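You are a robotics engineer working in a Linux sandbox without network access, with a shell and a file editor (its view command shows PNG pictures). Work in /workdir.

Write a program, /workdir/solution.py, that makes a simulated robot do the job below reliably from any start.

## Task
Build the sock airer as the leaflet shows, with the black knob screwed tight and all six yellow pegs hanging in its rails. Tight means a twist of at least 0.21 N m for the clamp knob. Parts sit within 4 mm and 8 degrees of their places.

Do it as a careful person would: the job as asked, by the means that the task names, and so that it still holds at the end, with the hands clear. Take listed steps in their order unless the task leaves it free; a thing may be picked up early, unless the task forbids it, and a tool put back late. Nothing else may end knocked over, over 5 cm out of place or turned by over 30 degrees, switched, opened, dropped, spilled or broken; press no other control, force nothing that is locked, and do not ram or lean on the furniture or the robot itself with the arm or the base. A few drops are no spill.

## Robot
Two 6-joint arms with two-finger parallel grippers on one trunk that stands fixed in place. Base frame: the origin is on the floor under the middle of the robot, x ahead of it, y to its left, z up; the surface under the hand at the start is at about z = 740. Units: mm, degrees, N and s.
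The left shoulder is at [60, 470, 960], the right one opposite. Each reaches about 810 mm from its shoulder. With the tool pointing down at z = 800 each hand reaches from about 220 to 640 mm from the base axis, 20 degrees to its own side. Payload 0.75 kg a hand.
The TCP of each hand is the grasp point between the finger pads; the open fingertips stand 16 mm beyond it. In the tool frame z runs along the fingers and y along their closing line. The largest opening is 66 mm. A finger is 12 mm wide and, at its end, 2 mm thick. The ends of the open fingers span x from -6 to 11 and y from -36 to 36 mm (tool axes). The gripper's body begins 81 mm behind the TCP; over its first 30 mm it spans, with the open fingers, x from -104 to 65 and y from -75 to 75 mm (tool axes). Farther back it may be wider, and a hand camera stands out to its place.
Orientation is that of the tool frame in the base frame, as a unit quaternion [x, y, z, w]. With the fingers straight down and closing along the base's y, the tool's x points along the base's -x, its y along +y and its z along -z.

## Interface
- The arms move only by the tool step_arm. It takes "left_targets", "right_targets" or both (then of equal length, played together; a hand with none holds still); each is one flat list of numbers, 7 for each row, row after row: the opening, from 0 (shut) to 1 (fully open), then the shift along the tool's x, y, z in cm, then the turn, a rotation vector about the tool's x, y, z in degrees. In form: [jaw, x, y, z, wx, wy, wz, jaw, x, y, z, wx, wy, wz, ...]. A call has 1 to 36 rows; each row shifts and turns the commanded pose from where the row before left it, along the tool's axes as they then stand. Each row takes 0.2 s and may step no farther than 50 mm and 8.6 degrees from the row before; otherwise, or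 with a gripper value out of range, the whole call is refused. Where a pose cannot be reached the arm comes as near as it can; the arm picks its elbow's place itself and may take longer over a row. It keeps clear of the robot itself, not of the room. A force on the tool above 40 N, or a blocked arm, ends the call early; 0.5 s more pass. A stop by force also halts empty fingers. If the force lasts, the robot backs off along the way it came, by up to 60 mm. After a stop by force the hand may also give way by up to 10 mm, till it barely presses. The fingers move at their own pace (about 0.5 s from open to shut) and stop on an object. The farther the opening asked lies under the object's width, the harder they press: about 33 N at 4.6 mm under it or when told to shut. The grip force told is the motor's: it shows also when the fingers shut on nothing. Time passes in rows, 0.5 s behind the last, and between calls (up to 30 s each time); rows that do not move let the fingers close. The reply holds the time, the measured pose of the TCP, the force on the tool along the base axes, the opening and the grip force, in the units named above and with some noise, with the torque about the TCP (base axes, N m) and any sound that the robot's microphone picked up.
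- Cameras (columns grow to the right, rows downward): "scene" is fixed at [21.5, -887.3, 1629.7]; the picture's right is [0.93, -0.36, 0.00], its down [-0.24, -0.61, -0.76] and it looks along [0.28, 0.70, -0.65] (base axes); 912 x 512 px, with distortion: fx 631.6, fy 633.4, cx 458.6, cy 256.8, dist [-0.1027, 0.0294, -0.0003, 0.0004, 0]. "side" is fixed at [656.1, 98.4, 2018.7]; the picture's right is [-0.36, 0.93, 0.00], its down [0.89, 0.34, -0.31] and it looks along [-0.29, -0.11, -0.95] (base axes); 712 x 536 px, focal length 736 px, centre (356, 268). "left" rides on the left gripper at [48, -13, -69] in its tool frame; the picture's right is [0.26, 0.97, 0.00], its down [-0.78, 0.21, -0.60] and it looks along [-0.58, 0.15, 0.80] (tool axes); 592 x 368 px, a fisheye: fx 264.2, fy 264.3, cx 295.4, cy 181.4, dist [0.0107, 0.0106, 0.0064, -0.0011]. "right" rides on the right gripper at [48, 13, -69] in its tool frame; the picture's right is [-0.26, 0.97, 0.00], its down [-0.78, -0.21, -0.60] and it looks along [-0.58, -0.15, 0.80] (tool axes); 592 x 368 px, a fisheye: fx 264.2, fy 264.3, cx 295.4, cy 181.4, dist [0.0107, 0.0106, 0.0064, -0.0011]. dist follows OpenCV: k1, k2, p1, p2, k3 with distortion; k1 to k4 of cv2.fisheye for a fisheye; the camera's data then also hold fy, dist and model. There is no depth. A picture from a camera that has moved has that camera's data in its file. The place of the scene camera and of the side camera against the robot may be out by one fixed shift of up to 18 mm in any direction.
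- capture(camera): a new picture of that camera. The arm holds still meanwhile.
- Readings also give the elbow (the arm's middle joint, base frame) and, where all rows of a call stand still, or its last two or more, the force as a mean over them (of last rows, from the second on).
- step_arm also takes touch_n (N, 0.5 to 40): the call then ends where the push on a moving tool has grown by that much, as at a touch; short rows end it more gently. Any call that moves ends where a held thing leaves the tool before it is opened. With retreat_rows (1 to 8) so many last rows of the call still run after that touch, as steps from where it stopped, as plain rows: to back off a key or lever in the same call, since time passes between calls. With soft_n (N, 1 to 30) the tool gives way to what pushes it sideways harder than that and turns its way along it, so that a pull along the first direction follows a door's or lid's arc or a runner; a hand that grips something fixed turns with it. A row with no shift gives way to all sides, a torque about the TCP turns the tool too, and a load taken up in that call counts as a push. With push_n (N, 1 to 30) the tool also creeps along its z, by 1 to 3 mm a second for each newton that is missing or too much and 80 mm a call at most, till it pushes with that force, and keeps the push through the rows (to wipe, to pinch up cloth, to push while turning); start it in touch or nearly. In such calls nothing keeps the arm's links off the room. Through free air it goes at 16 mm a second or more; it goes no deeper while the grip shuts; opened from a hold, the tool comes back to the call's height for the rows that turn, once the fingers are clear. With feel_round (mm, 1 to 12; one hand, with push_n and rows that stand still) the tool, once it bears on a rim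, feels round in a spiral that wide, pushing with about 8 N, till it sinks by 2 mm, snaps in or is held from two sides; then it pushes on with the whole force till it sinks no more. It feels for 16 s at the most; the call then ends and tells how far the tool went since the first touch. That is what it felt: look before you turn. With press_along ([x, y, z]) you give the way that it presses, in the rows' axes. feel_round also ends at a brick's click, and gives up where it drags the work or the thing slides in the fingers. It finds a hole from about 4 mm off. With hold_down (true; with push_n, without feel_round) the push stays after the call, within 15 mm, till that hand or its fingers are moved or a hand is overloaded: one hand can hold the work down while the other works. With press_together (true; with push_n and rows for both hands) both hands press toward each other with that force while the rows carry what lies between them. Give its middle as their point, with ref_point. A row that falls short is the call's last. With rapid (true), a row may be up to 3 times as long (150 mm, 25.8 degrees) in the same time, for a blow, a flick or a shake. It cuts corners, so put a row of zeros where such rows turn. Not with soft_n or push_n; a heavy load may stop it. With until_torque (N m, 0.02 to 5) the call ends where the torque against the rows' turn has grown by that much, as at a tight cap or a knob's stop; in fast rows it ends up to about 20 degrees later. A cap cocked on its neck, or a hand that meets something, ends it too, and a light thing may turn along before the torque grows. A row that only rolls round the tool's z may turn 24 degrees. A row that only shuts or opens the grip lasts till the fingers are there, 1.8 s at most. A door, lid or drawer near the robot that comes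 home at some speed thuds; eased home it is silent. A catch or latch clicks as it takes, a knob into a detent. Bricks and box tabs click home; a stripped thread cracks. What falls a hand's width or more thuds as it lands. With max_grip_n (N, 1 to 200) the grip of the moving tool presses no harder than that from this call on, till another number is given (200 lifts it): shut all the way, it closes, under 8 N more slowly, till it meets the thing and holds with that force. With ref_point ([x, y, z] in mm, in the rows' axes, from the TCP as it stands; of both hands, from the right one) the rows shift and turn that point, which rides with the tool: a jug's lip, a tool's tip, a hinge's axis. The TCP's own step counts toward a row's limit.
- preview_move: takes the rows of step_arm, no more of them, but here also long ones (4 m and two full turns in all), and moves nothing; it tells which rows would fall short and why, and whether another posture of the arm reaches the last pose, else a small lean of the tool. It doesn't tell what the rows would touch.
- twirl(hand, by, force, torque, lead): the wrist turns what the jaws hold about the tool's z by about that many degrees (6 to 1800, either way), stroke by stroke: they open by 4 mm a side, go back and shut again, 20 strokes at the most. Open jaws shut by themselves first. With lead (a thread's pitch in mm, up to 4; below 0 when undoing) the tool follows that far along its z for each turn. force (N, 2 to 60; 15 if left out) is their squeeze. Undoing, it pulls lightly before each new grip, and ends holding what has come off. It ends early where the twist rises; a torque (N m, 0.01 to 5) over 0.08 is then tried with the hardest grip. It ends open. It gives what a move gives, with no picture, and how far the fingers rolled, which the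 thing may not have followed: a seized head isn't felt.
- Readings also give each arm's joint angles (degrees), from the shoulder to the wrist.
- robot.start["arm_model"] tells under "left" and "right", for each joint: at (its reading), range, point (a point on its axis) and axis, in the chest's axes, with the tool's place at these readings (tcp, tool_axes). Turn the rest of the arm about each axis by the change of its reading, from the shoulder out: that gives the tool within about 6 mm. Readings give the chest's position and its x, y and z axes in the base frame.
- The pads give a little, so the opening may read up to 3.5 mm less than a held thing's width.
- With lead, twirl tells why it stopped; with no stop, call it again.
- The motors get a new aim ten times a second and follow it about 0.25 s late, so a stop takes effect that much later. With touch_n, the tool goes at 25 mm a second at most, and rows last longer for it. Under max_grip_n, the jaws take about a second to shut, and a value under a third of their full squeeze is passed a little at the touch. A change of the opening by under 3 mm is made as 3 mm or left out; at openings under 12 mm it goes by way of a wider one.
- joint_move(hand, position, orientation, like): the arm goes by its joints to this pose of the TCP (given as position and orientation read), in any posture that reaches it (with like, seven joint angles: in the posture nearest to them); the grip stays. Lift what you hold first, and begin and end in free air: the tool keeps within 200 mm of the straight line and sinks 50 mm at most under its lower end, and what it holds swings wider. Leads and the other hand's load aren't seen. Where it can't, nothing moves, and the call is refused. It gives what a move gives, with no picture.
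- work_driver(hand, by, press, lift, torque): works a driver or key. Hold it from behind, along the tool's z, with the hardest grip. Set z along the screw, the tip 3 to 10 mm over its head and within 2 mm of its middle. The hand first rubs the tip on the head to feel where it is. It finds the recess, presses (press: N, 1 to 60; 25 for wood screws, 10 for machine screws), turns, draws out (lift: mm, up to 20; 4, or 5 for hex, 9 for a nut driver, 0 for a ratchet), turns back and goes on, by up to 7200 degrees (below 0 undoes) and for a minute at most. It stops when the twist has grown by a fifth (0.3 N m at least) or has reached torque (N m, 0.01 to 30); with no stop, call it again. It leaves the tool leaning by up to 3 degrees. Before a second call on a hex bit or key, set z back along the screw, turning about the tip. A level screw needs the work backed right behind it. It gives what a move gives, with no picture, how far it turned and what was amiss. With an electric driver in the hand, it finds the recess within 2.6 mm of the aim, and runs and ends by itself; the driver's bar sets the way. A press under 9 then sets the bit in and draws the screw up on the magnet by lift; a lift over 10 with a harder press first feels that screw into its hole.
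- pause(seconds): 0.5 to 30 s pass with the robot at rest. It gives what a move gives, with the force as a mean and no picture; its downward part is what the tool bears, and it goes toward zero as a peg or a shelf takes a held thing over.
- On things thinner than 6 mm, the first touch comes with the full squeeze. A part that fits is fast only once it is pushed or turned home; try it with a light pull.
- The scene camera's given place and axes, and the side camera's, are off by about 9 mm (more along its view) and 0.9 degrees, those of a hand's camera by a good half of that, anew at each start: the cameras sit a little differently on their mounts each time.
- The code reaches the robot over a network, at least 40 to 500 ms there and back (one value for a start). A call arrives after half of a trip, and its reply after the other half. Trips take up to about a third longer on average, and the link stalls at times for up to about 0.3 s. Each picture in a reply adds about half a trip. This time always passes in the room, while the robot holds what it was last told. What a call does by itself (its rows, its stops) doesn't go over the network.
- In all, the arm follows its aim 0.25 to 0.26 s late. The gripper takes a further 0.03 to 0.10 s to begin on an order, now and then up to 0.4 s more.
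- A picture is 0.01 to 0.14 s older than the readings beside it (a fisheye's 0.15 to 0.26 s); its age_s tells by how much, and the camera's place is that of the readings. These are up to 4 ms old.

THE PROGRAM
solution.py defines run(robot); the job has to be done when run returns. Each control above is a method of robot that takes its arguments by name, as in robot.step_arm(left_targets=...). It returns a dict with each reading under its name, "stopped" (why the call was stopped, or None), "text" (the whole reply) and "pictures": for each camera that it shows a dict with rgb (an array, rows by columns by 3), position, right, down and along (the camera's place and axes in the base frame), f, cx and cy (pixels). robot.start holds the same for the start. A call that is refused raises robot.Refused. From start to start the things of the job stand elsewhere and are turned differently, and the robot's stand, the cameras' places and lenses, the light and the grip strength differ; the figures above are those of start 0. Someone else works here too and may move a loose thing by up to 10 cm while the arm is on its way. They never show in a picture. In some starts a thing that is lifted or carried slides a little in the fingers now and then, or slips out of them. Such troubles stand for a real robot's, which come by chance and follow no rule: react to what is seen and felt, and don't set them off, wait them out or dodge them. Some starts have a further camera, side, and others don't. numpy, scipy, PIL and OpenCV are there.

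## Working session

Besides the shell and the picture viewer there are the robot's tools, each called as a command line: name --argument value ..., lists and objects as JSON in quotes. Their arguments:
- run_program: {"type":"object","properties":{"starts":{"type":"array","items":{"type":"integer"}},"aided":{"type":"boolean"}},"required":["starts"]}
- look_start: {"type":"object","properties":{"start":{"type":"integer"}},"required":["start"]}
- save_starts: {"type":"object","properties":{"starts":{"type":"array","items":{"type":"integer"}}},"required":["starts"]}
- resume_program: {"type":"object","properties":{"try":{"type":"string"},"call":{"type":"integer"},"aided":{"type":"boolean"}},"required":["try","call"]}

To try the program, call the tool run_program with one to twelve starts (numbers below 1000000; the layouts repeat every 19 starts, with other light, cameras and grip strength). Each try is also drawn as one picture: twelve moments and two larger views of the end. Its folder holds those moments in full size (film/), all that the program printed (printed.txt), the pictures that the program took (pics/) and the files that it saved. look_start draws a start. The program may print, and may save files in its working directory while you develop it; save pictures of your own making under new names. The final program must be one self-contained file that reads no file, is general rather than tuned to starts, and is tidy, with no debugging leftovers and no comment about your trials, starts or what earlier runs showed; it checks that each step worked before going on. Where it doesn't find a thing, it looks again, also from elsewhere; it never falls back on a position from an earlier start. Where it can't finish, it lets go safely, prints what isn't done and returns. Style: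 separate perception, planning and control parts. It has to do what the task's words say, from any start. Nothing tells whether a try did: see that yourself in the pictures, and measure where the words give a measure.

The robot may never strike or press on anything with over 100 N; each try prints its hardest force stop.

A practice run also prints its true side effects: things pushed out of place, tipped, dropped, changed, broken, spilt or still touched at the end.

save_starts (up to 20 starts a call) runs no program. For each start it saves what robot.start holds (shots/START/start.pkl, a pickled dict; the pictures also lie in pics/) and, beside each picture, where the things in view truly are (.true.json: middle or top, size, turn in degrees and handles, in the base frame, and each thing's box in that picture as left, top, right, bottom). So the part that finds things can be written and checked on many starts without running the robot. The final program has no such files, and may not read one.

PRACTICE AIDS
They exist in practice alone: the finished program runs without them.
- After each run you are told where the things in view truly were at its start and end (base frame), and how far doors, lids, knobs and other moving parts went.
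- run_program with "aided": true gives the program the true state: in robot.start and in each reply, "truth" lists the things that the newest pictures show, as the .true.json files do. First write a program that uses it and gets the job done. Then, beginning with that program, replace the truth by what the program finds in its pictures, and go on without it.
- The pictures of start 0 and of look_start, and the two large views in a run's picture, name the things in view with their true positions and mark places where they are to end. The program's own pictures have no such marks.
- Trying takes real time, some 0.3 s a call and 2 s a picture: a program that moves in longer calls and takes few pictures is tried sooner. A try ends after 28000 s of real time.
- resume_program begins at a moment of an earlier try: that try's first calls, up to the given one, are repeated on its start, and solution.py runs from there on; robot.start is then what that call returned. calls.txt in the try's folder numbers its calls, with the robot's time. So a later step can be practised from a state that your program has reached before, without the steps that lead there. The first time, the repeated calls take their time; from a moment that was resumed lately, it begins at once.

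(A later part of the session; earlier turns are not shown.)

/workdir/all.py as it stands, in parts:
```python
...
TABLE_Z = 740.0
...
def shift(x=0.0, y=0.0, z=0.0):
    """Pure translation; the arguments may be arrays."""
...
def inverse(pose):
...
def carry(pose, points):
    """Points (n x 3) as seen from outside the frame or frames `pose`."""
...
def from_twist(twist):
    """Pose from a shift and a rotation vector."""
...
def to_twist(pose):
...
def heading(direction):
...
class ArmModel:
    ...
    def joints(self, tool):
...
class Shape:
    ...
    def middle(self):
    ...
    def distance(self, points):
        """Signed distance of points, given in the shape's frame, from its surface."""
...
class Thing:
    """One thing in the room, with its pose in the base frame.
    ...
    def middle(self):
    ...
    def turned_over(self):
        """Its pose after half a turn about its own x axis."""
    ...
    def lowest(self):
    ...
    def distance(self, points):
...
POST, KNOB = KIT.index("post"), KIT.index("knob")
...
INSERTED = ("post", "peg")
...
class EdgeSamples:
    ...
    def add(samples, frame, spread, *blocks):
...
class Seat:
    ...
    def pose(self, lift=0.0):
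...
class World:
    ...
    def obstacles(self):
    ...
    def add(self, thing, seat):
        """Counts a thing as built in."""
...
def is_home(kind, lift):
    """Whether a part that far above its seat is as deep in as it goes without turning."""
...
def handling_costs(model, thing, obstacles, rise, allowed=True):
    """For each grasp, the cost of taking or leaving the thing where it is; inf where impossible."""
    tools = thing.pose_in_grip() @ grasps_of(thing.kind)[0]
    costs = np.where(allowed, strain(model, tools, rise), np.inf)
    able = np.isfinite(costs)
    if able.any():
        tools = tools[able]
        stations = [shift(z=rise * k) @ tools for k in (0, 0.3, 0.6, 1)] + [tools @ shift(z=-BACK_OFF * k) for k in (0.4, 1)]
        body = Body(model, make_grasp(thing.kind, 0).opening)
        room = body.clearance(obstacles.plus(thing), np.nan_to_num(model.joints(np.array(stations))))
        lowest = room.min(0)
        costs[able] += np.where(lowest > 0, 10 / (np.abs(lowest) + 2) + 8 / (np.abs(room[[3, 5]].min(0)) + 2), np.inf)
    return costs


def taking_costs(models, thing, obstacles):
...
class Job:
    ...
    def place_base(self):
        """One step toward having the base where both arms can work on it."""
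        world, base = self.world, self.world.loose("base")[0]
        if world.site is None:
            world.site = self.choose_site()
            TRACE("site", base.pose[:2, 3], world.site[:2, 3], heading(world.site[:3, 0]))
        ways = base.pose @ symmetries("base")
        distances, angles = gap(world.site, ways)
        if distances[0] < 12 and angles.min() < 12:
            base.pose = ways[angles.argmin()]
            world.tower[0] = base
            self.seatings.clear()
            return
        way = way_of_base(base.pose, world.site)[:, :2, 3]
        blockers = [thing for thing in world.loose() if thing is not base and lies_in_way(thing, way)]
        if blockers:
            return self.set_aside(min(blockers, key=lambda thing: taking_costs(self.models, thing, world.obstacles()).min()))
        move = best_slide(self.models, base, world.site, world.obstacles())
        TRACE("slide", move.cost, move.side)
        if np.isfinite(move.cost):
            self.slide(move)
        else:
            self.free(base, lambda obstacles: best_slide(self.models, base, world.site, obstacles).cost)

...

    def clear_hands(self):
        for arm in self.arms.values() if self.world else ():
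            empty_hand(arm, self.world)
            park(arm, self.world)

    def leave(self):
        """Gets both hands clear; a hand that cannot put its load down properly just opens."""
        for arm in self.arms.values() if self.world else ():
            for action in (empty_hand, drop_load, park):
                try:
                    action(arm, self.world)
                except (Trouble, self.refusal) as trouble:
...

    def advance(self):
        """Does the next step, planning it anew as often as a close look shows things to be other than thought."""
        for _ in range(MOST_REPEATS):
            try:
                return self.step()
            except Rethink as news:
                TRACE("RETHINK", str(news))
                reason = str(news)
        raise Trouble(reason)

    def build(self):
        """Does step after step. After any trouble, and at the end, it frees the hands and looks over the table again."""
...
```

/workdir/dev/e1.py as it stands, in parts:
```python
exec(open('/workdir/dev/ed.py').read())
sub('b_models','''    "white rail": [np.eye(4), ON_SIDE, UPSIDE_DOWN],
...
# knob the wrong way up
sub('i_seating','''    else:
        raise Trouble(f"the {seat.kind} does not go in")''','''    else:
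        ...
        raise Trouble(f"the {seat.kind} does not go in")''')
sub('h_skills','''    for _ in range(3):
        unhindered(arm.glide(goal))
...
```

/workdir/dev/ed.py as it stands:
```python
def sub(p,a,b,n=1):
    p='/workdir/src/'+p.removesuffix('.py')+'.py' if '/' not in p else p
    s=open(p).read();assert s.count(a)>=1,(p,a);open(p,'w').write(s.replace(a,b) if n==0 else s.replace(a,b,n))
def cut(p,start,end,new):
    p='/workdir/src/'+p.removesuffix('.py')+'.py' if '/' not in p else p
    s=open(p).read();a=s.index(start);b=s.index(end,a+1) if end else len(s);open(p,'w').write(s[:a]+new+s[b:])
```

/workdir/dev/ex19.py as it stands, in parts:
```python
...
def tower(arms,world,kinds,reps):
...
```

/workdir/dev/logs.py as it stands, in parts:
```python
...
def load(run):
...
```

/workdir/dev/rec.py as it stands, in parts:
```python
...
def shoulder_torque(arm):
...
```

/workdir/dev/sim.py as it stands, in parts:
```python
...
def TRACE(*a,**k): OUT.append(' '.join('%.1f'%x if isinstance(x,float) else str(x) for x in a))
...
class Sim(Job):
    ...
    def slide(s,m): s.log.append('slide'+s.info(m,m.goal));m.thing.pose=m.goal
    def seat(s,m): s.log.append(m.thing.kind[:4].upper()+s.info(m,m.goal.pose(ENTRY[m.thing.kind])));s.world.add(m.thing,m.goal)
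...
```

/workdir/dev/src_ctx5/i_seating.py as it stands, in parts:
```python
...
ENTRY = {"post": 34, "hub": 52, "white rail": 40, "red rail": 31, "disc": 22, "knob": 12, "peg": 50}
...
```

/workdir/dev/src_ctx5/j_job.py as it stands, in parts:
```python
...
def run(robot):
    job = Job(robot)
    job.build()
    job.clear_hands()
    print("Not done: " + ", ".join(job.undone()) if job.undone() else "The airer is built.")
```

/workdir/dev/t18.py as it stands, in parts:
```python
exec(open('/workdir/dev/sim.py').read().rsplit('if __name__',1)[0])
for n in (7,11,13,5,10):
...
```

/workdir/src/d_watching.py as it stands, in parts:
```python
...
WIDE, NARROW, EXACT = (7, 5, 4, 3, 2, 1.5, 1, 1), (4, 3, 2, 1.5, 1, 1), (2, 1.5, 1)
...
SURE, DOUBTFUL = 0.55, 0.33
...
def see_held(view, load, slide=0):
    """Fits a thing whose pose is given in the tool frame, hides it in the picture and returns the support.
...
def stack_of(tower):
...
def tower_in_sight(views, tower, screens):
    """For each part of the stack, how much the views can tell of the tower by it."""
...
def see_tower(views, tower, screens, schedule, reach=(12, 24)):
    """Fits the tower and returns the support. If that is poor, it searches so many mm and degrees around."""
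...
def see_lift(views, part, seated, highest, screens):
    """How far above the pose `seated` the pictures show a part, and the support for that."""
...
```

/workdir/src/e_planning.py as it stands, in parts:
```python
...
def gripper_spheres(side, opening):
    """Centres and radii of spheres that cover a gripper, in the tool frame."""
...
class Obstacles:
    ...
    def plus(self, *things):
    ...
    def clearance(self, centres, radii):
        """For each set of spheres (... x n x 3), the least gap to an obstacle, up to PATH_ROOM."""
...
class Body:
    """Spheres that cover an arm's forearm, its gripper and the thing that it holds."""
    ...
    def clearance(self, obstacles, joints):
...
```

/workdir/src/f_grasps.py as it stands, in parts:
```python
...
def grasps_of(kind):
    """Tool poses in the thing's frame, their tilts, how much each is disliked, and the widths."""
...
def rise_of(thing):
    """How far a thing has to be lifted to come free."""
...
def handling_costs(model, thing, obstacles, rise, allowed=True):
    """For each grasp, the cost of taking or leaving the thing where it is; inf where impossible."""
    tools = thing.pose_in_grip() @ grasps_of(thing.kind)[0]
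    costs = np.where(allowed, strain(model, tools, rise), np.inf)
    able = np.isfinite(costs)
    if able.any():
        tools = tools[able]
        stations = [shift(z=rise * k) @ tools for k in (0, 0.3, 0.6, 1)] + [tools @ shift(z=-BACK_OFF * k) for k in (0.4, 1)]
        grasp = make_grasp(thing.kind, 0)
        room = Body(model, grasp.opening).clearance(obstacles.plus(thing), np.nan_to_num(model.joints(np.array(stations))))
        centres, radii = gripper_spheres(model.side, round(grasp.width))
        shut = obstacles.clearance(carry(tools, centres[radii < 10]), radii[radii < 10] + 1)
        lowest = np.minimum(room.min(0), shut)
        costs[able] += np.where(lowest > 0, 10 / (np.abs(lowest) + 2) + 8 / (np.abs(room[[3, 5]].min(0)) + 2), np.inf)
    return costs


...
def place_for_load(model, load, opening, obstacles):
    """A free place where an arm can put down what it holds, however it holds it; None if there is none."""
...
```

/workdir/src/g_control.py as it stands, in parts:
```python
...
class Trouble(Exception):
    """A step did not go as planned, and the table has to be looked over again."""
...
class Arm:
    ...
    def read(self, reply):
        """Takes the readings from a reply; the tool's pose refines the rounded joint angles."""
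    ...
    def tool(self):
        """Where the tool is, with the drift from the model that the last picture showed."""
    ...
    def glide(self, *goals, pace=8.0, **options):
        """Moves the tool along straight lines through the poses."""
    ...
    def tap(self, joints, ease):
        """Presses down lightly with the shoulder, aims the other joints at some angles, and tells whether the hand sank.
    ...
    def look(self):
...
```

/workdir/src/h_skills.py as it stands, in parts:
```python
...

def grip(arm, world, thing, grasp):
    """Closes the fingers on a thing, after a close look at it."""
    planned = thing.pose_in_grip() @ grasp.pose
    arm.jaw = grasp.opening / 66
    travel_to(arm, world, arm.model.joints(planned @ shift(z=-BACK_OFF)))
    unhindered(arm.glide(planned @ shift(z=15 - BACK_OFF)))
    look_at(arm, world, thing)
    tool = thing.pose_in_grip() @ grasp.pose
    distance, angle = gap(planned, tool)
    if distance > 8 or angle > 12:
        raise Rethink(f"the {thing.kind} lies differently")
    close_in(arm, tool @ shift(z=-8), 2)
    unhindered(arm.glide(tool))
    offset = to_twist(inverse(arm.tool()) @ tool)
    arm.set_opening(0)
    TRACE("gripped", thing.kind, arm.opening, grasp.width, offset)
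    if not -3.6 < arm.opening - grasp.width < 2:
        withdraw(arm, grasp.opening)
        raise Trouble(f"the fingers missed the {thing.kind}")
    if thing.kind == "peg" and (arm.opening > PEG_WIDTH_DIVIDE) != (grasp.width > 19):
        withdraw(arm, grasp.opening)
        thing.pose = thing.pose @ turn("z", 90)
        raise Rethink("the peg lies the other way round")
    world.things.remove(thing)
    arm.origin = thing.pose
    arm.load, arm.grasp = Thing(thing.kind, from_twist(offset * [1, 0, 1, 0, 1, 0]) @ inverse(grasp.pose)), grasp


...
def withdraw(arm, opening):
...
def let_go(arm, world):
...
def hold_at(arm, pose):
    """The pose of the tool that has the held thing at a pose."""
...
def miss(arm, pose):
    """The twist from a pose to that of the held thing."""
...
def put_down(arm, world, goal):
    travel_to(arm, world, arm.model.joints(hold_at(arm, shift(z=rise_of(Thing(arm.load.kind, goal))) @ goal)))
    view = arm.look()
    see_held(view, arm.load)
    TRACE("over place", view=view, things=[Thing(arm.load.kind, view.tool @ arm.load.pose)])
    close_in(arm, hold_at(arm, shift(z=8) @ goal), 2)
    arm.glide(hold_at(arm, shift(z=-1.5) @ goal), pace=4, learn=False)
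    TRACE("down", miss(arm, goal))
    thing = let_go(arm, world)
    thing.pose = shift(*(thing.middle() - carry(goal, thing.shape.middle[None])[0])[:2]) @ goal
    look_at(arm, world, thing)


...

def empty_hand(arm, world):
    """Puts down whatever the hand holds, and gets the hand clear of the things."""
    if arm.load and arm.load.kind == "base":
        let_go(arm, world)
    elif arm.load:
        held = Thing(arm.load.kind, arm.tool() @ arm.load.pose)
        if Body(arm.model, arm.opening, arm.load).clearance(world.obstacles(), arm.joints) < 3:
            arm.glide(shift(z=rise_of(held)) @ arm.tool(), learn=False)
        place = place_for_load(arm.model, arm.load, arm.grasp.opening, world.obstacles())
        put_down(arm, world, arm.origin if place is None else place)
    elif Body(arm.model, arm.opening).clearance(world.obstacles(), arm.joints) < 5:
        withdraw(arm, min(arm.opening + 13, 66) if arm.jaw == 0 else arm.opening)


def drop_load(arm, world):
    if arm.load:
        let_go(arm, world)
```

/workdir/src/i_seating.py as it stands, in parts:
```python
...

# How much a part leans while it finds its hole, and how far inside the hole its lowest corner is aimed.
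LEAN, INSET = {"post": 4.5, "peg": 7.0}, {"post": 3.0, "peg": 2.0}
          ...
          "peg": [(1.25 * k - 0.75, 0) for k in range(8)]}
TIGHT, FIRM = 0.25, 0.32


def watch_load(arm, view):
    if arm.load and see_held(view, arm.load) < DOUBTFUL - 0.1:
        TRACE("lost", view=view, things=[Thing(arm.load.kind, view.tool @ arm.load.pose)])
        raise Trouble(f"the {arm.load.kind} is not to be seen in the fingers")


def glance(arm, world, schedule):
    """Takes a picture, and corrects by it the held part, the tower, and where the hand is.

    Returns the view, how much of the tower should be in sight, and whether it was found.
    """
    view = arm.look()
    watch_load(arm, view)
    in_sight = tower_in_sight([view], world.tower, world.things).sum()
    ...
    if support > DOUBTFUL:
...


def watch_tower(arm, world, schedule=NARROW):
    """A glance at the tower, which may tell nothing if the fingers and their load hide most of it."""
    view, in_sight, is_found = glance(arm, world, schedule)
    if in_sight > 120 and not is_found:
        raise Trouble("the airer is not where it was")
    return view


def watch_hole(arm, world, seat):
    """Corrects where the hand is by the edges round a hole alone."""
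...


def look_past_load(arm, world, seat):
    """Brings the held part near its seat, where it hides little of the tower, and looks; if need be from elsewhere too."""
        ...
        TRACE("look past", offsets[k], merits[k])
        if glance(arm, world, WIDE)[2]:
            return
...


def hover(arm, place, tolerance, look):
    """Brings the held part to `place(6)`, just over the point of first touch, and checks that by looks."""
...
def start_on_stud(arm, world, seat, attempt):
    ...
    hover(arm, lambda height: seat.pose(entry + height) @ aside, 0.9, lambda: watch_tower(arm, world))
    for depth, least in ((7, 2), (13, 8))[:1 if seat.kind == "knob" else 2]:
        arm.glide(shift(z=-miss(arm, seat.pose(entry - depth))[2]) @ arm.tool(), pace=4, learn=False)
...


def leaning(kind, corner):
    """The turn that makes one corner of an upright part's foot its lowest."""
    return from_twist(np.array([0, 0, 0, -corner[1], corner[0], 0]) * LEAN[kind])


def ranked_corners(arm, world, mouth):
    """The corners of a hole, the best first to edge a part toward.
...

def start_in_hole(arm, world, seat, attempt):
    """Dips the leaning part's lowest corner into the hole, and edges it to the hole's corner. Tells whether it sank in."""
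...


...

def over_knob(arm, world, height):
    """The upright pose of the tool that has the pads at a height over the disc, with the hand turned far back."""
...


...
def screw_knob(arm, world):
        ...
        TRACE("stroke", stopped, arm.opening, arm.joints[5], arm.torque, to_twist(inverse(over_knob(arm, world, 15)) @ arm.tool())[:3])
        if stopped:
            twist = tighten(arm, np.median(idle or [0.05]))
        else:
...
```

resume_program --try "034_start43" --call 262

```text
start 43: the program ran to its end; ended at 698 s after 51 calls; force stops 0; side effects: pa knob is still touched; picture: runs/036_start43/film.png
truly, at the start (base frame, mm): airer base middle [484.0, 69.0, 765.0], turned -86.0 degrees; airer post middle [497.0, -212.0, 847.0], turned -79.0 degrees; square hub middle [510.0, -87.0, 746.0], turned -51.0 degrees; white rail middle [402.0, 287.0, 749.0], turned 158.0 degrees; red rail middle [459.0, 186.0, 749.0], turned 1.0 degrees; sock peg middle [380.0, -307.0, 773.0], turned 68.0 degrees; sock peg middle [289.0, 66.0, 773.0], turned -58.0 degrees; sock peg middle [301.0, 7.0, 773.0], turned -23.0 degrees; sock peg middle [675.0, -187.0, 773.0], turned 0.0 degrees; sock peg middle [438.0, -120.0, 773.0], turned -117.0 degrees; sock peg middle [410.0, -41.0, 773.0], turned -25.0 degrees; round clamp disc middle [359.0, 106.0, 745.0], turned 98.0 degrees; clamp knob middle [355.0, 24.0, 751.0], turned 84.0 degrees; peg block middle [355.0, -145.0, 758.0], turned -90.0 degrees; post block middle [497.0, -212.0, 760.0], turned -79.0 degrees; roller cover middle [410.0, -365.0, 793.0], turned 90.0 degrees
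truly, at the end (base frame, mm): airer base middle [324.0, 43.0, 765.0], turned -119.0 degrees; airer post middle [324.0, 43.0, 857.0], turned -119.0 degrees; square hub middle [324.0, 42.0, 912.0], turned -29.0 degrees; white rail middle [324.0, 42.0, 927.0], turned -119.0 degrees; red rail middle [324.0, 43.0, 927.0], turned 151.0 degrees; sock peg middle [380.0, -307.0, 773.0], turned 68.0 degrees; sock peg middle [494.0, 339.0, 773.0], turned 105.0 degrees; sock peg middle [422.0, 361.0, 773.0], turned 117.0 degrees; sock peg middle [675.0, -187.0, 773.0], turned 0.0 degrees; sock peg middle [438.0, -120.0, 773.0], turned -117.0 degrees; sock peg middle [520.0, 295.0, 773.0], turned 32.0 degrees; round clamp disc middle [324.0, 42.0, 941.0], turned -30.0 degrees; clamp knob middle [323.0, 42.0, 967.0], turned 155.0 degrees; peg block middle [355.0, -145.0, 758.0], turned -90.0 degrees; spool middle [380.0, -460.0, 781.0], turned 90.0 degrees; roller cover middle [410.0, -365.0, 793.0], turned 90.0 degrees
^^^^^^^^^^^^^^^^^^^^^^^^^^^^^^^^^^^^^^^^^^^^^^^^^^^^^^^^^^^^^^^
  File "solution.py", line 2714, in main
    job.build(); job.leave()
    ~~~~~~~~~^^
  File "solution.py", line 2623, in build
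    self.advance()
    ~~~~~~~~~~~~^^
  File "solution.py", line 2606, in advance
    return self.step()
           ~~~~~~~~~^^
  File "solution.py", line 2586, in step
    self.add_part(step)
    ~~~~~~~~~~~~~^^^^^^
  File "solution.py", line 2560, in add_part
    self.seat(move)
    ~~~~~~~~~^^^^^^
  File "solution.py", line 2447, in seat
    insert(arm, self.world, move.goal)
    ~~~~~~^^^^^^^^^^^^^^^^^^^^^^^^^^^^
  File "solution.py", line 2743, in insert
    raise KeyError("done")
KeyError: 'done'

cpu 8 MB 179 calls 313 t 697.6
```

```bash
cd /workdir; python dev/tr.py 036_start43 0 9999 "ktap|RESULT|CAUGHT|TROUB" 100 80
```

```text
277 ktap -1.80 [-2.1 2.08 3.52] False 1.50
278 ktap -1.80 [-2.06 1.86 0.23] False 2.76
279 ktap -1.80 [-1.91 1.77 -0.02] True 3.20
280 ktap -1.00 [-1.84 1.49 -0.02] True 2.16
281 ktap -0.30 [-0.64 1.49 -0.02] True 4.32
282 ktap 0.40 [-0.35 1.44 0.02] True 3.83
283 ktap 1.10 [0.25 1.19 -0.09] True 3.38
284 ktap 1.80 [1.5 2.43 -3.13] False 0.43
284 RESULT 1.50 0 True left [-63. 24. 74. 12. 72. -5.]
289 ktap -1.80 [-4.03 1.51 0.85] False 1.39
290 ktap -1.80 [-3.88 1.44 -0.17] True 2.83
291 ktap -1.00 [-2.8 1.63 -0.37] True 2.75
292 ktap -0.30 [-2.02 1.48 -0.21] True 2.51
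293 ktap 0.40 [-0.96 0.46 -0.44] False 1.22
294 ktap 0.40 [-0.55 -0.53 -0.44] True 5.49
295 ktap 1.10 [0.56 -0.41 -0.63] True 4.12
296 ktap 1.80 [-0.21 -0.36 -3.23] False 2.58
296 RESULT 1.50 1 True left [-64. 24. 74. 12. 72. -6.]
303 ktap -1.80 [-2. -2.31 -0.01] False 1.27
304 ktap -1.80 [-1.93 -2.32 -0. ] True 3.14
305 ktap -1.00 [-1.62 -2.11 -0.03] True 4.64
306 ktap -0.30 [-0.36 -2.43 0.45] True 2.79
307 ktap 0.40 [0.75 -2.93 0.29] True 2.95
308 ktap 1.10 [1.39 -2.52 0.49] True 2.72
309 ktap 1.80 [1.66 -2.31 -2.92] False 1.69
309 RESULT -1.50 2 True left [-64. 25. 73. 12. 73. -7.]
311 CAUGHT
```

```bash
cd /workdir; cat > /tmp/e2.py <<'EOF'
exec(open('/workdir/dev/ed.py').read())
cut('i_seating','# How much a part leans','TIGHT, FIRM','''# How a part finds its hole: how much it leans, and how far inside the hole its lowest corner is aimed; the steps of
# edging it on (how far past the hole's corner, with how much twist); how far it sinks once it is in, and the depths
# at which it is then set upright. The knob has the hole itself, so it leans the other way.
Start = collections.namedtuple("Start", "lean inset steps sinking depths")
STARTS = {
    "post": Start(4.5, 3.0, [(-1.7, 0), (-0.4, 0), (0.9, 0), (2.2, 0), (3.4, 0), (4, 1.5), (4.5, -1.5), (5, 3), (5.5, -3), (6, 0)],
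                  3.6, (10, 16)),
    "peg": Start(7.0, 2.0, [(1.25 * k - 0.75, 0) for k in range(8)], 3.6, (10, 16)),
    "knob": Start(-6.0, 1.8, [(0.7 * k - 1, 0) for k in range(9)], 1.8, (6.5,)),
}
''')
cut('i_seating','def glance','def watch_hole','''def watch_tower(arm, world, schedule=NARROW):
    """A glance at the tower, which may tell nothing if the fingers and their load hide most of it."""
    view, in_sight, support = glance(arm, world, schedule)
    if in_sight > 120 and support < DOUBTFUL:
        raise Trouble("the airer is not where it was")
    return view


''')
s=open('/workdir/src/i_seating.py').read()
a=s.index('def watch_load');b=s.index('def watch_tower');wl=s[a:b];open('/workdir/src/i_seating.py','w').write(s[:a]+s[b:])
sub('h_skills','def grip(',wl+'''def glance(arm, world, schedule, reach=(12, 24)):
    """Takes a picture, and corrects by it the held part, the tower, and where the hand is.

    Returns the view, how much of the tower should be in sight, and the support for it.
    """
    view = arm.look()
    watch_load(arm, view)
    in_sight = tower_in_sight([view], world.tower, world.things).sum()
    support = see_tower([view], world.tower, world.things, schedule, reach) if in_sight > 15 else 0.0
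    if support > DOUBTFUL:
        arm.drift = view.tool @ inverse(arm.model.tool(view.joints))
    TRACE("watch", in_sight, support, to_twist(inverse(arm.model.tool(view.joints)) @ view.tool)[:3], np.array([heading(t.pose[:3, 0]) for t in stack_of(world.tower)][:5]), view=view, things=list(world.tower.values()) + ([Thing(arm.load.kind, view.tool @ arm.load.pose)] if arm.load else []))
    return view, in_sight, support


def grip(''')
sub('i_seating','if glance(arm, world, WIDE)[2]:','if glance(arm, world, WIDE)[2] > DOUBTFUL:')
sub('i_seating','((7, 2), (13, 8))[:1 if seat.kind == "knob" else 2]','((7, 2), (13, 8))')
sub('i_seating','* LEAN[kind])','* STARTS[kind].lean)')
cut('i_seating','def start_in_hole','def over_knob','''def start_leaning(arm, world, seat, attempt):
    """Dips the leaning part's lowest corner into the hole, and edges it to the hole's corner. Tells whether it sank in."""
    kind, start = seat.kind, STARTS[seat.kind]
    corner, inset = ranked_corners(arm, world, seat.pose(ENTRY[kind]))[attempt // 2 % 3], start.inset + attempt % 2
    hover(arm, lambda height: seat.pose(ENTRY[kind] + height + 1) @ shift(*-inset * corner) @ leaning(kind, corner), 1.3,
          lambda: watch_hole(arm, world, seat) if kind == "peg" else watch_tower(arm, world))
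    mouth, aim = seat.pose(ENTRY[kind]), arm.joints
    swings, spin = arm.swings(arm.load.pose[:3, 3])
    first, steps, is_blocked = miss(arm, mouth)[2], [(-inset, 0), *start.steps], False
    for _ in range(20):
        offset, steps = miss(arm, mouth)[:3], steps[is_blocked:]
        if offset[2] < -start.sinking - 0.6 or offset @ corner > 10 or not steps:
            break
        way = mouth[:3, :3] @ ((inset + steps[0][0]) * corner + (offset[2] - first - 2) * Z)
        is_blocked = not arm.tap(aim + way @ swings + steps[0][1] * spin, is_blocked)
        TRACE("tap", steps[0], miss(arm, mouth)[:3] * (corner + Z), miss(arm, mouth)[5], shoulder_torque(arm), arm.joints - aim)
    if miss(arm, mouth)[2] > -start.sinking:
        return False
    arm.drift = mouth @ from_twist(miss(arm, mouth) * [-0.5, -0.5, 0, 0, 0, -1]) @ inverse(mouth) @ arm.drift
    for depth in start.depths:
        arm.glide(hold_at(arm, mouth @ shift(z=-depth)), pace=4, learn=False)
        if kind == "knob":
            watch_tower(arm, world, WIDE)
        TRACE("upright", miss(arm, mouth), shoulder_torque(arm))
        if miss(arm, mouth)[2] > 4.5 - depth:
            return False
    return True


def comes_free(arm, world, seat):
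    """Lifts a part that seems not to have gone in. A knob that its thread has caught brings the post along, and is put back."""
    low = arm.tool()
    arm.glide(shift(z=12 - miss(arm, seat.pose(ENTRY[seat.kind]))[2]) @ low, learn=False)
    if seat.kind != "knob":
        watch_tower(arm, world, WIDE)
        return True
    lifted = glance(arm, world, WIDE, (0, 0))[2]
    if lifted > SURE:
        return True
    arm.glide(low, pace=4, learn=False)
    return glance(arm, world, WIDE)[2] < lifted + 0.12


def insert(arm, world, seat):
    """Seats the held part, lets go of it, and makes sure that it is home."""
    look_past_load(arm, world, seat)
    for attempt in range(4 if seat.kind == "post" else 7):
        entered = (start_leaning if seat.kind in STARTS else start_on_stud)(arm, world, seat, attempt)
        TRACE("RESULT", seat.kind, seat.index, attempt, entered, arm.side, arm.joints.round())
        if entered or not comes_free(arm, world, seat):
            break
    else:
        if seat.kind == "knob":  # Its two ends look alike, so it may be upside down.
            arm.load.pose = arm.load.turned_over()
        raise Trouble(f"the {seat.kind} does not go in")
    if seat.kind != "knob":
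        arm.glide(hold_at(arm, seat.pose(1 if seat.kind == "peg" else -2)), pace=4, learn=False)
        TRACE("lowered", miss(arm, seat.pose()), arm.force)
    part = let_go(arm, world)
    part.pose = seat.pose(6 * (seat.kind == "knob"))
    view = watch_tower(arm, world, WIDE)
    lift, support = see_lift([view], part, seat.pose(), ENTRY[seat.kind], world.things)
    TRACE("SEATED", seat.kind, lift, support, view=view, things=[part])
    if support < DOUBTFUL:
        raise Trouble(f"the {seat.kind} is not in its seat")
    if not is_home(seat.kind, lift):
        raise Trouble(f"the {seat.kind} is stuck above its seat")
    world.add(part, seat)


''')
sub('h_skills','''    if stopped:
        raise Trouble(stopped)''','''    if stopped:
        raise Trouble("the arm was stopped on its way")''')
sub('h_skills','''    TRACE("down", miss(arm, goal))
''','''    TRACE("down", miss(arm, goal))
    if miss(arm, goal)[2] > 7:
        raise Trouble(f"something lies under the {arm.load.kind}")
''')
cut('h_skills','def empty_hand','def drop_load','''def may_be_lifted(arm, world):
    """The base is too heavy for that, and a knob on its thread would bring the post along."""
    held = Thing(arm.load.kind, arm.tool() @ arm.load.pose)
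    is_on_thread = held.kind == "knob" and POST in world.tower and world.tower[POST].distance(held.middle()[None])[0] < 10.5
    return held.kind != "base" and not is_on_thread


def put_aside(arm, world):
    """Puts down the load on some free place other than the one under it, after a look at the load and at the airer."""
    held = Thing(arm.load.kind, arm.tool() @ arm.load.pose)
    if Body(arm.model, arm.opening, arm.load).clearance(world.obstacles(), arm.joints) < 10:
        arm.glide(shift(z=rise_of(held)) @ arm.tool(), learn=False)
    view = arm.look()
    see_held(view, arm.load, 63 * (arm.grasp.width < grasps_of(held.kind)[3].min()))
    if len(world.tower) == 1:
        see_tower([view], world.tower, world.things, WIDE, (110, 0))
    held.pose = shift(z=TABLE_Z - held.lowest()) @ held.pose
    place = place_for_load(arm.model, arm.load, arm.grasp.opening, world.obstacles().plus(held))
    put_down(arm, world, arm.origin if place is None else place)


def empty_hand(arm, world):
    """Puts down whatever the hand holds, and gets the hand clear of the things."""
    if arm.load and may_be_lifted(arm, world):
        put_aside(arm, world)
    elif arm.load:
        let_go(arm, world)
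    elif Body(arm.model, arm.opening).clearance(world.obstacles(), arm.joints) < 5:
        withdraw(arm, min(arm.opening + 13, 66) if arm.jaw == 0 else arm.opening)


''')
cut('j_job','    def clear_hands','    def advance','''    def clear_hands(self):
        """Gets both hands empty and clear; one that fails three times to put its load down just opens."""
        for arm in self.arms.values() if self.world else ():
            for action in (empty_hand, empty_hand, empty_hand, drop_load, park):
                try:
                    action(arm, self.world)
                except (Trouble, self.refusal) as trouble:
                    TRACE("TROUBLE clearing", str(trouble))
                    print("Trouble:", trouble)

''')
sub('j_job','job.leave()','job.clear_hands()')
sub('/workdir/dev/build.py','job.leave()','job.clear_hands()')
sub('j_job','''        if distances[0] < 12 and angles.min() < 12:''','''        if max(distances[0], angles.min()) < 12 + 4 * max(self.relays[0] - 1, 0):''')
sub('j_job','''            self.slide(move)
''','''            self.relays[0] += 1
            self.slide(move)
''')
EOF
python /tmp/e2.py; grep -n "INSERTED\|LEAN\|INSET\|EDGING\|leave" src/*.py dev/sim.py | cut -c1-140; sed -n 1,60p dev/sim.py | cut -c1-200
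```

```text
src/b_models.py:212:    """The turns about its own axis that leave a thing looking the same."""
src/b_models.py:270:INSERTED = ("post", "peg")
src/c_vision.py:99:        enter, leave = ends.min(0).max(1), ends.max(0).min(1)
src/c_vision.py:103:            enter, leave = np.maximum(enter, (-b - root) / a), np.minimum(leave, (-b + root) / a)
src/c_vision.py:104:        hit |= (enter < leave) & (enter < 1) & (leave > 0)
src/f_grasps.py:38:        pose = pose @ shift(z=-2.0 * (kind in INSERTED and abs(tilt) > 30))
src/g_control.py:138:        Also the turns that roll the tool by a degree and leave that point in place.
exec(open('/workdir/dev/layouts.py').read().split("if __name__")[0])
from multiprocessing import Pool
OUT=[]
def TRACE(*a,**k): OUT.append(' '.join('%.1f'%x if isinstance(x,float) else str(x) for x in a))
def fake_world(n):
    tr=layout_truth(n);things=truth_things(tr)
    for t in tr:
        if t['tilt']>20: things.append(Thing('peg',shift(*t['centre'][:2])@turn('z',t['yaw'])@resting_poses('peg')[1]))
    if not any(t.kind=='post block' for t in things): p=[t for t in things if t.kind=='post'][0];things.append(Thing('post block',p.pose@shift(z=-6)))
    if not any(t.kind=='cover' for t in things): b=[t for t in things if t.kind=='peg block'][0];things.append(Thing('cover',shift(b.pose[0,3]+55,b.pose[1,3]-220,740)))
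    c=[t for t in things if t.kind=='cover'][0].pose[:2,3];dx,dy=c-[410,-415]
    g=Ground.__new__(Ground);g.step=6.;g.origin=TABLE_BOUNDS[0];x,y=np.meshgrid(np.arange(180,780,6.),np.arange(-600,600,6.),indexing='ij')
    g.table=(x>255+dx)&(y<350+dy);g.heights=np.zeros(x.shape)
    g.heights[(x>584+dx)&(y>-150+dy)&(y<270+dy)]=20
    g.heights[(abs(x-490-dx)<45)&(abs(y+510-dy)<45)]=270;g.heights[(abs(x-380-dx)<20)&(abs(y+510-dy)<20)]=110;g.heights[(y<-570+dy)]=100;g.heights[(x>580+dx)&(y<-490+dy)]=280
    g.wall=255+dx+520;g.fill_in();return World(things,g),(dx,dy)
class Sim(Job):
    def __init__(s,w):
        s.models={h:ArmModel(h) for h in SIDES};s.world=w;s.seatings={};s.relays=collections.Counter();s.log=[]
    def info(s,m,pose):
        T=pose@m.grasp.pose;q=s.models[m.side].joints(T);return '%s%.0f/%.0f'%(m.side[0],angle_between(T[:3,2],-Z),q[2])
    def relay(s,m): s.log.append('~'+m.thing.kind[:4]);m.thing.pose=m.goal
    def slide(s,m): s.log.append('slide'+s.info(m,m.goal));m.thing.pose=m.goal
    def seat(s,m): s.log.append(m.thing.kind[:4].upper()+s.info(m,m.goal.pose(ENTRY[m.thing.kind])));s.world.add(m.thing,m.goal)
REAL={0:1007,1:39,13:123456,**{k:k for k in (2,3,4,5,6,7,8,9,11)}}
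def one(n):
    OUT.clear();w,d=fake_world(n)
    if n in REAL:
        g=pickle.load(open(f'/workdir/runs/007_start{REAL[n]}/world.pkl','rb'))[2];lab,c=ndimage.label(g.heights)
        for k in range(1,c+1):
            if (lab==k).sum()<70 and np.argwhere(lab==k)[:,1].mean()*6-600>-400: g.heights[lab==k]=0
        solid=g.heights[...,None]>np.arange(60)*6;g.free=(ndimage.distance_transform_edt(~solid,6)-3).astype(np.float32);w.ground=g
    j=Sim(w);t0=time.time();err=''
    try:
        for _ in range(36):
            if not w.open_places(): break
            if KNOB in w.tower: w.is_tight=True
            try: j.place_base() if not w.tower else j.add_part(KIT[w.open_places()[0]])
            except Rethink: j.log.append('DARE')
        else: err='LOOP'
    except Trouble as e: err=str(e)
    global J;J=j
    open(f'/workdir/view/sim{n}.txt','w').write('\n'.join(OUT))
    return f'{n} {np.round(d,-1)} site {w.site[:2,3]} {heading(w.site[:3,0]):.0f} {time.time()-t0:.0f}s {err} '+' '.join(j.log)
if __name__=='__main__':
    with Pool(2) as p:
        for r in p.imap(one,[int(a) for a in sys.argv[1:]] or range(19)): print(r,flush=True)
```

```bash
cd /workdir; python - <<'EOF'
exec(open('/workdir/dev/ed.py').read())
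sub('h_skills','    if len(world.tower) == 1:\n','    if len(world.tower) == 1 and tower_in_sight([view], world.tower, world.things).sum() > 60:\n')
sub('f_grasps','kind in INSERTED and','kind in ("post", "peg") and')
sub('b_models','INSERTED = ("post", "peg")\n','')
EOF
export OMP_NUM_THREADS=1; time python dev/sim.py 2>&1 | sed -E 's/[lr][0-9]+\/[0-9]+//g' | cut -c1-200
```

```text
Still running in the background as job /tmp/bash_jobs.1000/74e44662718f (pid 9483).
```

```bash
cat /tmp/bash_jobs.1000/74e44662718f/stdout | sed -E 's/ site \[[^]]*\] -?[0-9]+//; s/^([0-9]+) \[[^]]*\]/\1/; s/WHIT/W/g; s/RED /R/g; s/POST/P/; s/PEG/p/g'; cat /tmp/bash_jobs.1000/74e44662718f/stderr
```

```text
0 115s LOOP ~peg ~knob ~disc slide P HUB W R DISC KNOB ~peg ~peg ~peg ~peg ~peg ~peg ~peg ~peg ~peg ~peg ~peg ~peg ~peg ~peg ~peg ~peg ~peg ~peg ~peg ~peg ~peg ~p
1 115s LOOP ~knob ~disc slide P HUB W R DISC KNOB ~peg ~peg ~peg ~peg ~peg ~peg ~peg ~peg ~peg ~peg ~peg ~peg ~peg ~peg ~peg ~peg ~peg ~peg ~peg ~peg ~peg ~peg ~p
2 90s LOOP ~knob ~disc slide P HUB W R DISC KNOB ~peg ~peg ~peg ~peg ~peg ~peg ~peg ~peg ~peg ~peg ~peg ~peg ~peg ~peg ~peg ~peg ~peg ~peg ~peg ~peg ~peg ~peg ~p
3 155s LOOP ~peg ~peg slide P HUB W R DISC KNOB ~peg ~peg ~peg ~peg ~peg ~peg ~peg ~peg ~peg ~peg ~peg ~peg ~peg ~peg ~peg ~peg ~peg ~peg ~peg ~peg ~peg ~peg ~peg
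4 96s LOOP ~peg ~knob slide ~disc P HUB W R DISC KNOB ~peg ~peg ~peg ~peg ~peg ~peg ~peg ~peg ~peg ~peg ~peg ~peg ~peg ~peg ~peg ~peg ~peg ~peg ~peg ~peg ~peg
5 108s LOOP ~peg ~peg ~knob ~disc slide P ~hub HUB W R DISC KNOB ~peg ~peg ~peg ~peg ~peg ~peg ~peg ~peg ~peg ~peg ~peg ~peg ~peg ~peg ~peg ~peg ~peg ~peg ~peg ~
6 101s LOOP ~knob ~disc slide P HUB W R DISC KNOB ~peg ~peg ~peg ~peg ~peg ~peg ~peg ~peg ~peg ~peg ~peg ~peg ~peg ~peg ~peg ~peg ~peg ~peg ~peg ~peg ~peg ~peg ~
7 89s LOOP ~peg ~disc slide P ~peg HUB W R DISC KNOB ~peg ~peg ~peg ~peg ~peg ~peg ~peg ~peg ~peg ~peg ~peg ~peg ~peg ~peg ~peg ~peg ~peg ~peg ~peg ~peg ~peg ~pe
8 83s LOOP ~knob ~disc slide P ~peg HUB W R DISC KNOB ~peg ~peg ~peg ~peg ~peg ~peg ~peg ~peg ~peg ~peg ~peg ~peg ~peg ~peg ~peg ~peg ~peg ~peg ~peg ~peg ~peg ~p
9 86s LOOP ~disc slide P HUB W R DISC KNOB ~peg ~peg ~peg ~peg ~peg ~peg ~peg ~peg ~peg ~peg ~peg ~peg ~peg ~peg ~peg ~peg ~peg ~peg ~peg ~peg ~peg ~peg ~peg 
10 55s LOOP ~knob ~disc slide P HUB ~whit W ~red  R DISC KNOB DARE p p p ~peg ~peg ~peg ~peg ~peg ~peg ~peg ~peg ~peg ~peg ~peg ~peg ~peg ~peg ~peg ~peg
11 65s LOOP ~peg ~disc slide P ~peg HUB W R DISC KNOB ~peg ~peg ~peg ~peg ~peg ~peg ~peg ~peg ~peg ~peg ~peg ~peg ~peg ~peg ~peg ~peg ~peg ~peg ~peg ~peg ~peg 
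12 70s LOOP ~peg ~knob slide P ~hub HUB W R DISC KNOB ~peg ~peg ~peg ~peg ~peg ~peg ~peg ~peg ~peg ~peg ~peg ~peg ~peg ~peg ~peg ~peg ~peg ~peg ~peg ~peg ~peg ~p
13 82s LOOP ~disc slide P HUB W R DISC KNOB ~peg ~peg ~peg ~peg ~peg ~peg ~peg ~peg ~peg ~peg ~peg ~peg ~peg ~peg ~peg ~peg ~peg ~peg ~peg ~peg ~peg ~peg ~peg ~peg
14 59s LOOP slide ~disc ~post P ~peg ~hub HUB W R DISC KNOB ~peg ~peg ~peg ~peg ~peg ~peg ~peg ~peg ~peg ~peg ~peg ~peg ~peg ~peg ~peg ~peg ~peg ~peg ~peg ~peg
15 67s LOOP ~peg ~knob slide P HUB W R DISC KNOB ~peg ~peg ~peg ~peg ~peg ~peg ~peg ~peg ~peg ~peg ~peg ~peg ~peg ~peg ~peg ~peg ~peg ~peg ~peg ~peg ~peg ~peg
16 71s LOOP ~peg ~disc slide P HUB W R DISC KNOB ~peg ~peg ~peg ~peg ~peg ~peg ~peg ~peg ~peg ~peg ~peg ~peg ~peg ~peg ~peg ~peg ~peg ~peg ~peg ~peg ~peg ~peg ~peg
17 67s LOOP ~peg ~knob slide P HUB W R DISC KNOB ~peg ~peg ~peg ~peg ~peg ~peg ~peg ~peg ~peg ~peg ~peg ~peg ~peg ~peg ~peg ~peg ~peg ~peg ~peg ~peg ~peg ~peg ~peg
18 67s LOOP ~knob ~disc slide P HUB W R DISC KNOB ~peg ~peg ~peg ~peg ~peg ~peg ~peg ~peg ~peg ~peg ~peg ~peg ~peg ~peg ~peg ~peg ~peg ~peg ~peg ~peg ~peg ~pe

real	13m47.783s
user	27m1.811s
sys	0m5.119s
```

```bash
cd /workdir; python - <<'EOF'
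exec(open('/workdir/dev/ed.py').read())
sub('f_grasps','''        centres, radii = gripper_spheres(model.side, round(grasp.width))
        shut = obstacles.clearance(carry(tools, centres[radii < 10]), radii[radii < 10] + 1)
        lowest = np.minimum(room.min(0), shut)
''','''        lowest = room.min(0)
        if thing.lowest() < TABLE_Z + 3:  # The fingers must not meet a neighbour as they close.
            centres, radii = gripper_spheres(model.side, round(grasp.width))
            lowest = np.minimum(lowest, obstacles.clearance(carry(tools, centres[radii < 10]), radii[radii < 10]))
''')
sub('/workdir/dev/sim.py','range(36)','range(28)')
EOF
export OMP_NUM_THREADS=1; time python dev/sim.py 2 10 11 14 2>&1 | cut -c1-260
```

```text
2 [ 0. 50.] site [324.  36.] 60 28s  ~knob ~disc slidel8/84 ~peg ~peg POSTr15/64 ~peg HUBr23/68 WHITl8/70 RED l0/75 DISCl15/78 KNOBl15/78 PEGl0/79 PEGr0/72 PEGr15/74 PEGl23/78 PEGl30/65 PEGr30/49
10 [ 50. -50.] site [384. -84.] 165 24s  ~knob ~disc slider23/87 ~peg ~peg ~peg POSTr8/77 ~peg HUBr8/70 ~whit WHITr15/74 ~red  RED r15/90 DISCr15/79 KNOBr15/79 PEGr0/81 PEGr0/70 PEGr8/68 PEGr23/62 PEGr30/67 PEGr30/59
11 [  0. 100.] site [324.  60.] 60 25s  ~peg ~disc slidel0/84 ~peg ~peg ~peg POSTr15/54 HUBr30/71 WHITl0/73 RED l0/80 DISCl8/76 KNOBr15/46 PEGl0/85 PEGl0/77 PEGr8/74 PEGr15/67 PEGl30/73 PEGl8/75
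14 [  0. 150.] site [420. 168.] 60 32s  slidel0/89 ~peg ~peg ~peg ~peg ~disc ~post POSTl0/81 HUBl38/81 WHITl8/76 RED l30/116 DISCl8/80 KNOBl30/99 PEGl0/92 PEGl0/72 PEGl0/71 PEGl15/70 PEGl23/69 PEGr30/55
real	1m1.109s
user	1m48.314s
sys	0m1.045s
```

```bash
cd /workdir; python dev/build.py dev; python -c "import ast;ast.parse(open('solution.py').read())"; rm -rf runs/02[0-9]_*/log.pkl runs/035_* ; df -h /workdir | tail -1
```

```text
/dev/vda        252G  7.5G   74G  10% /
```

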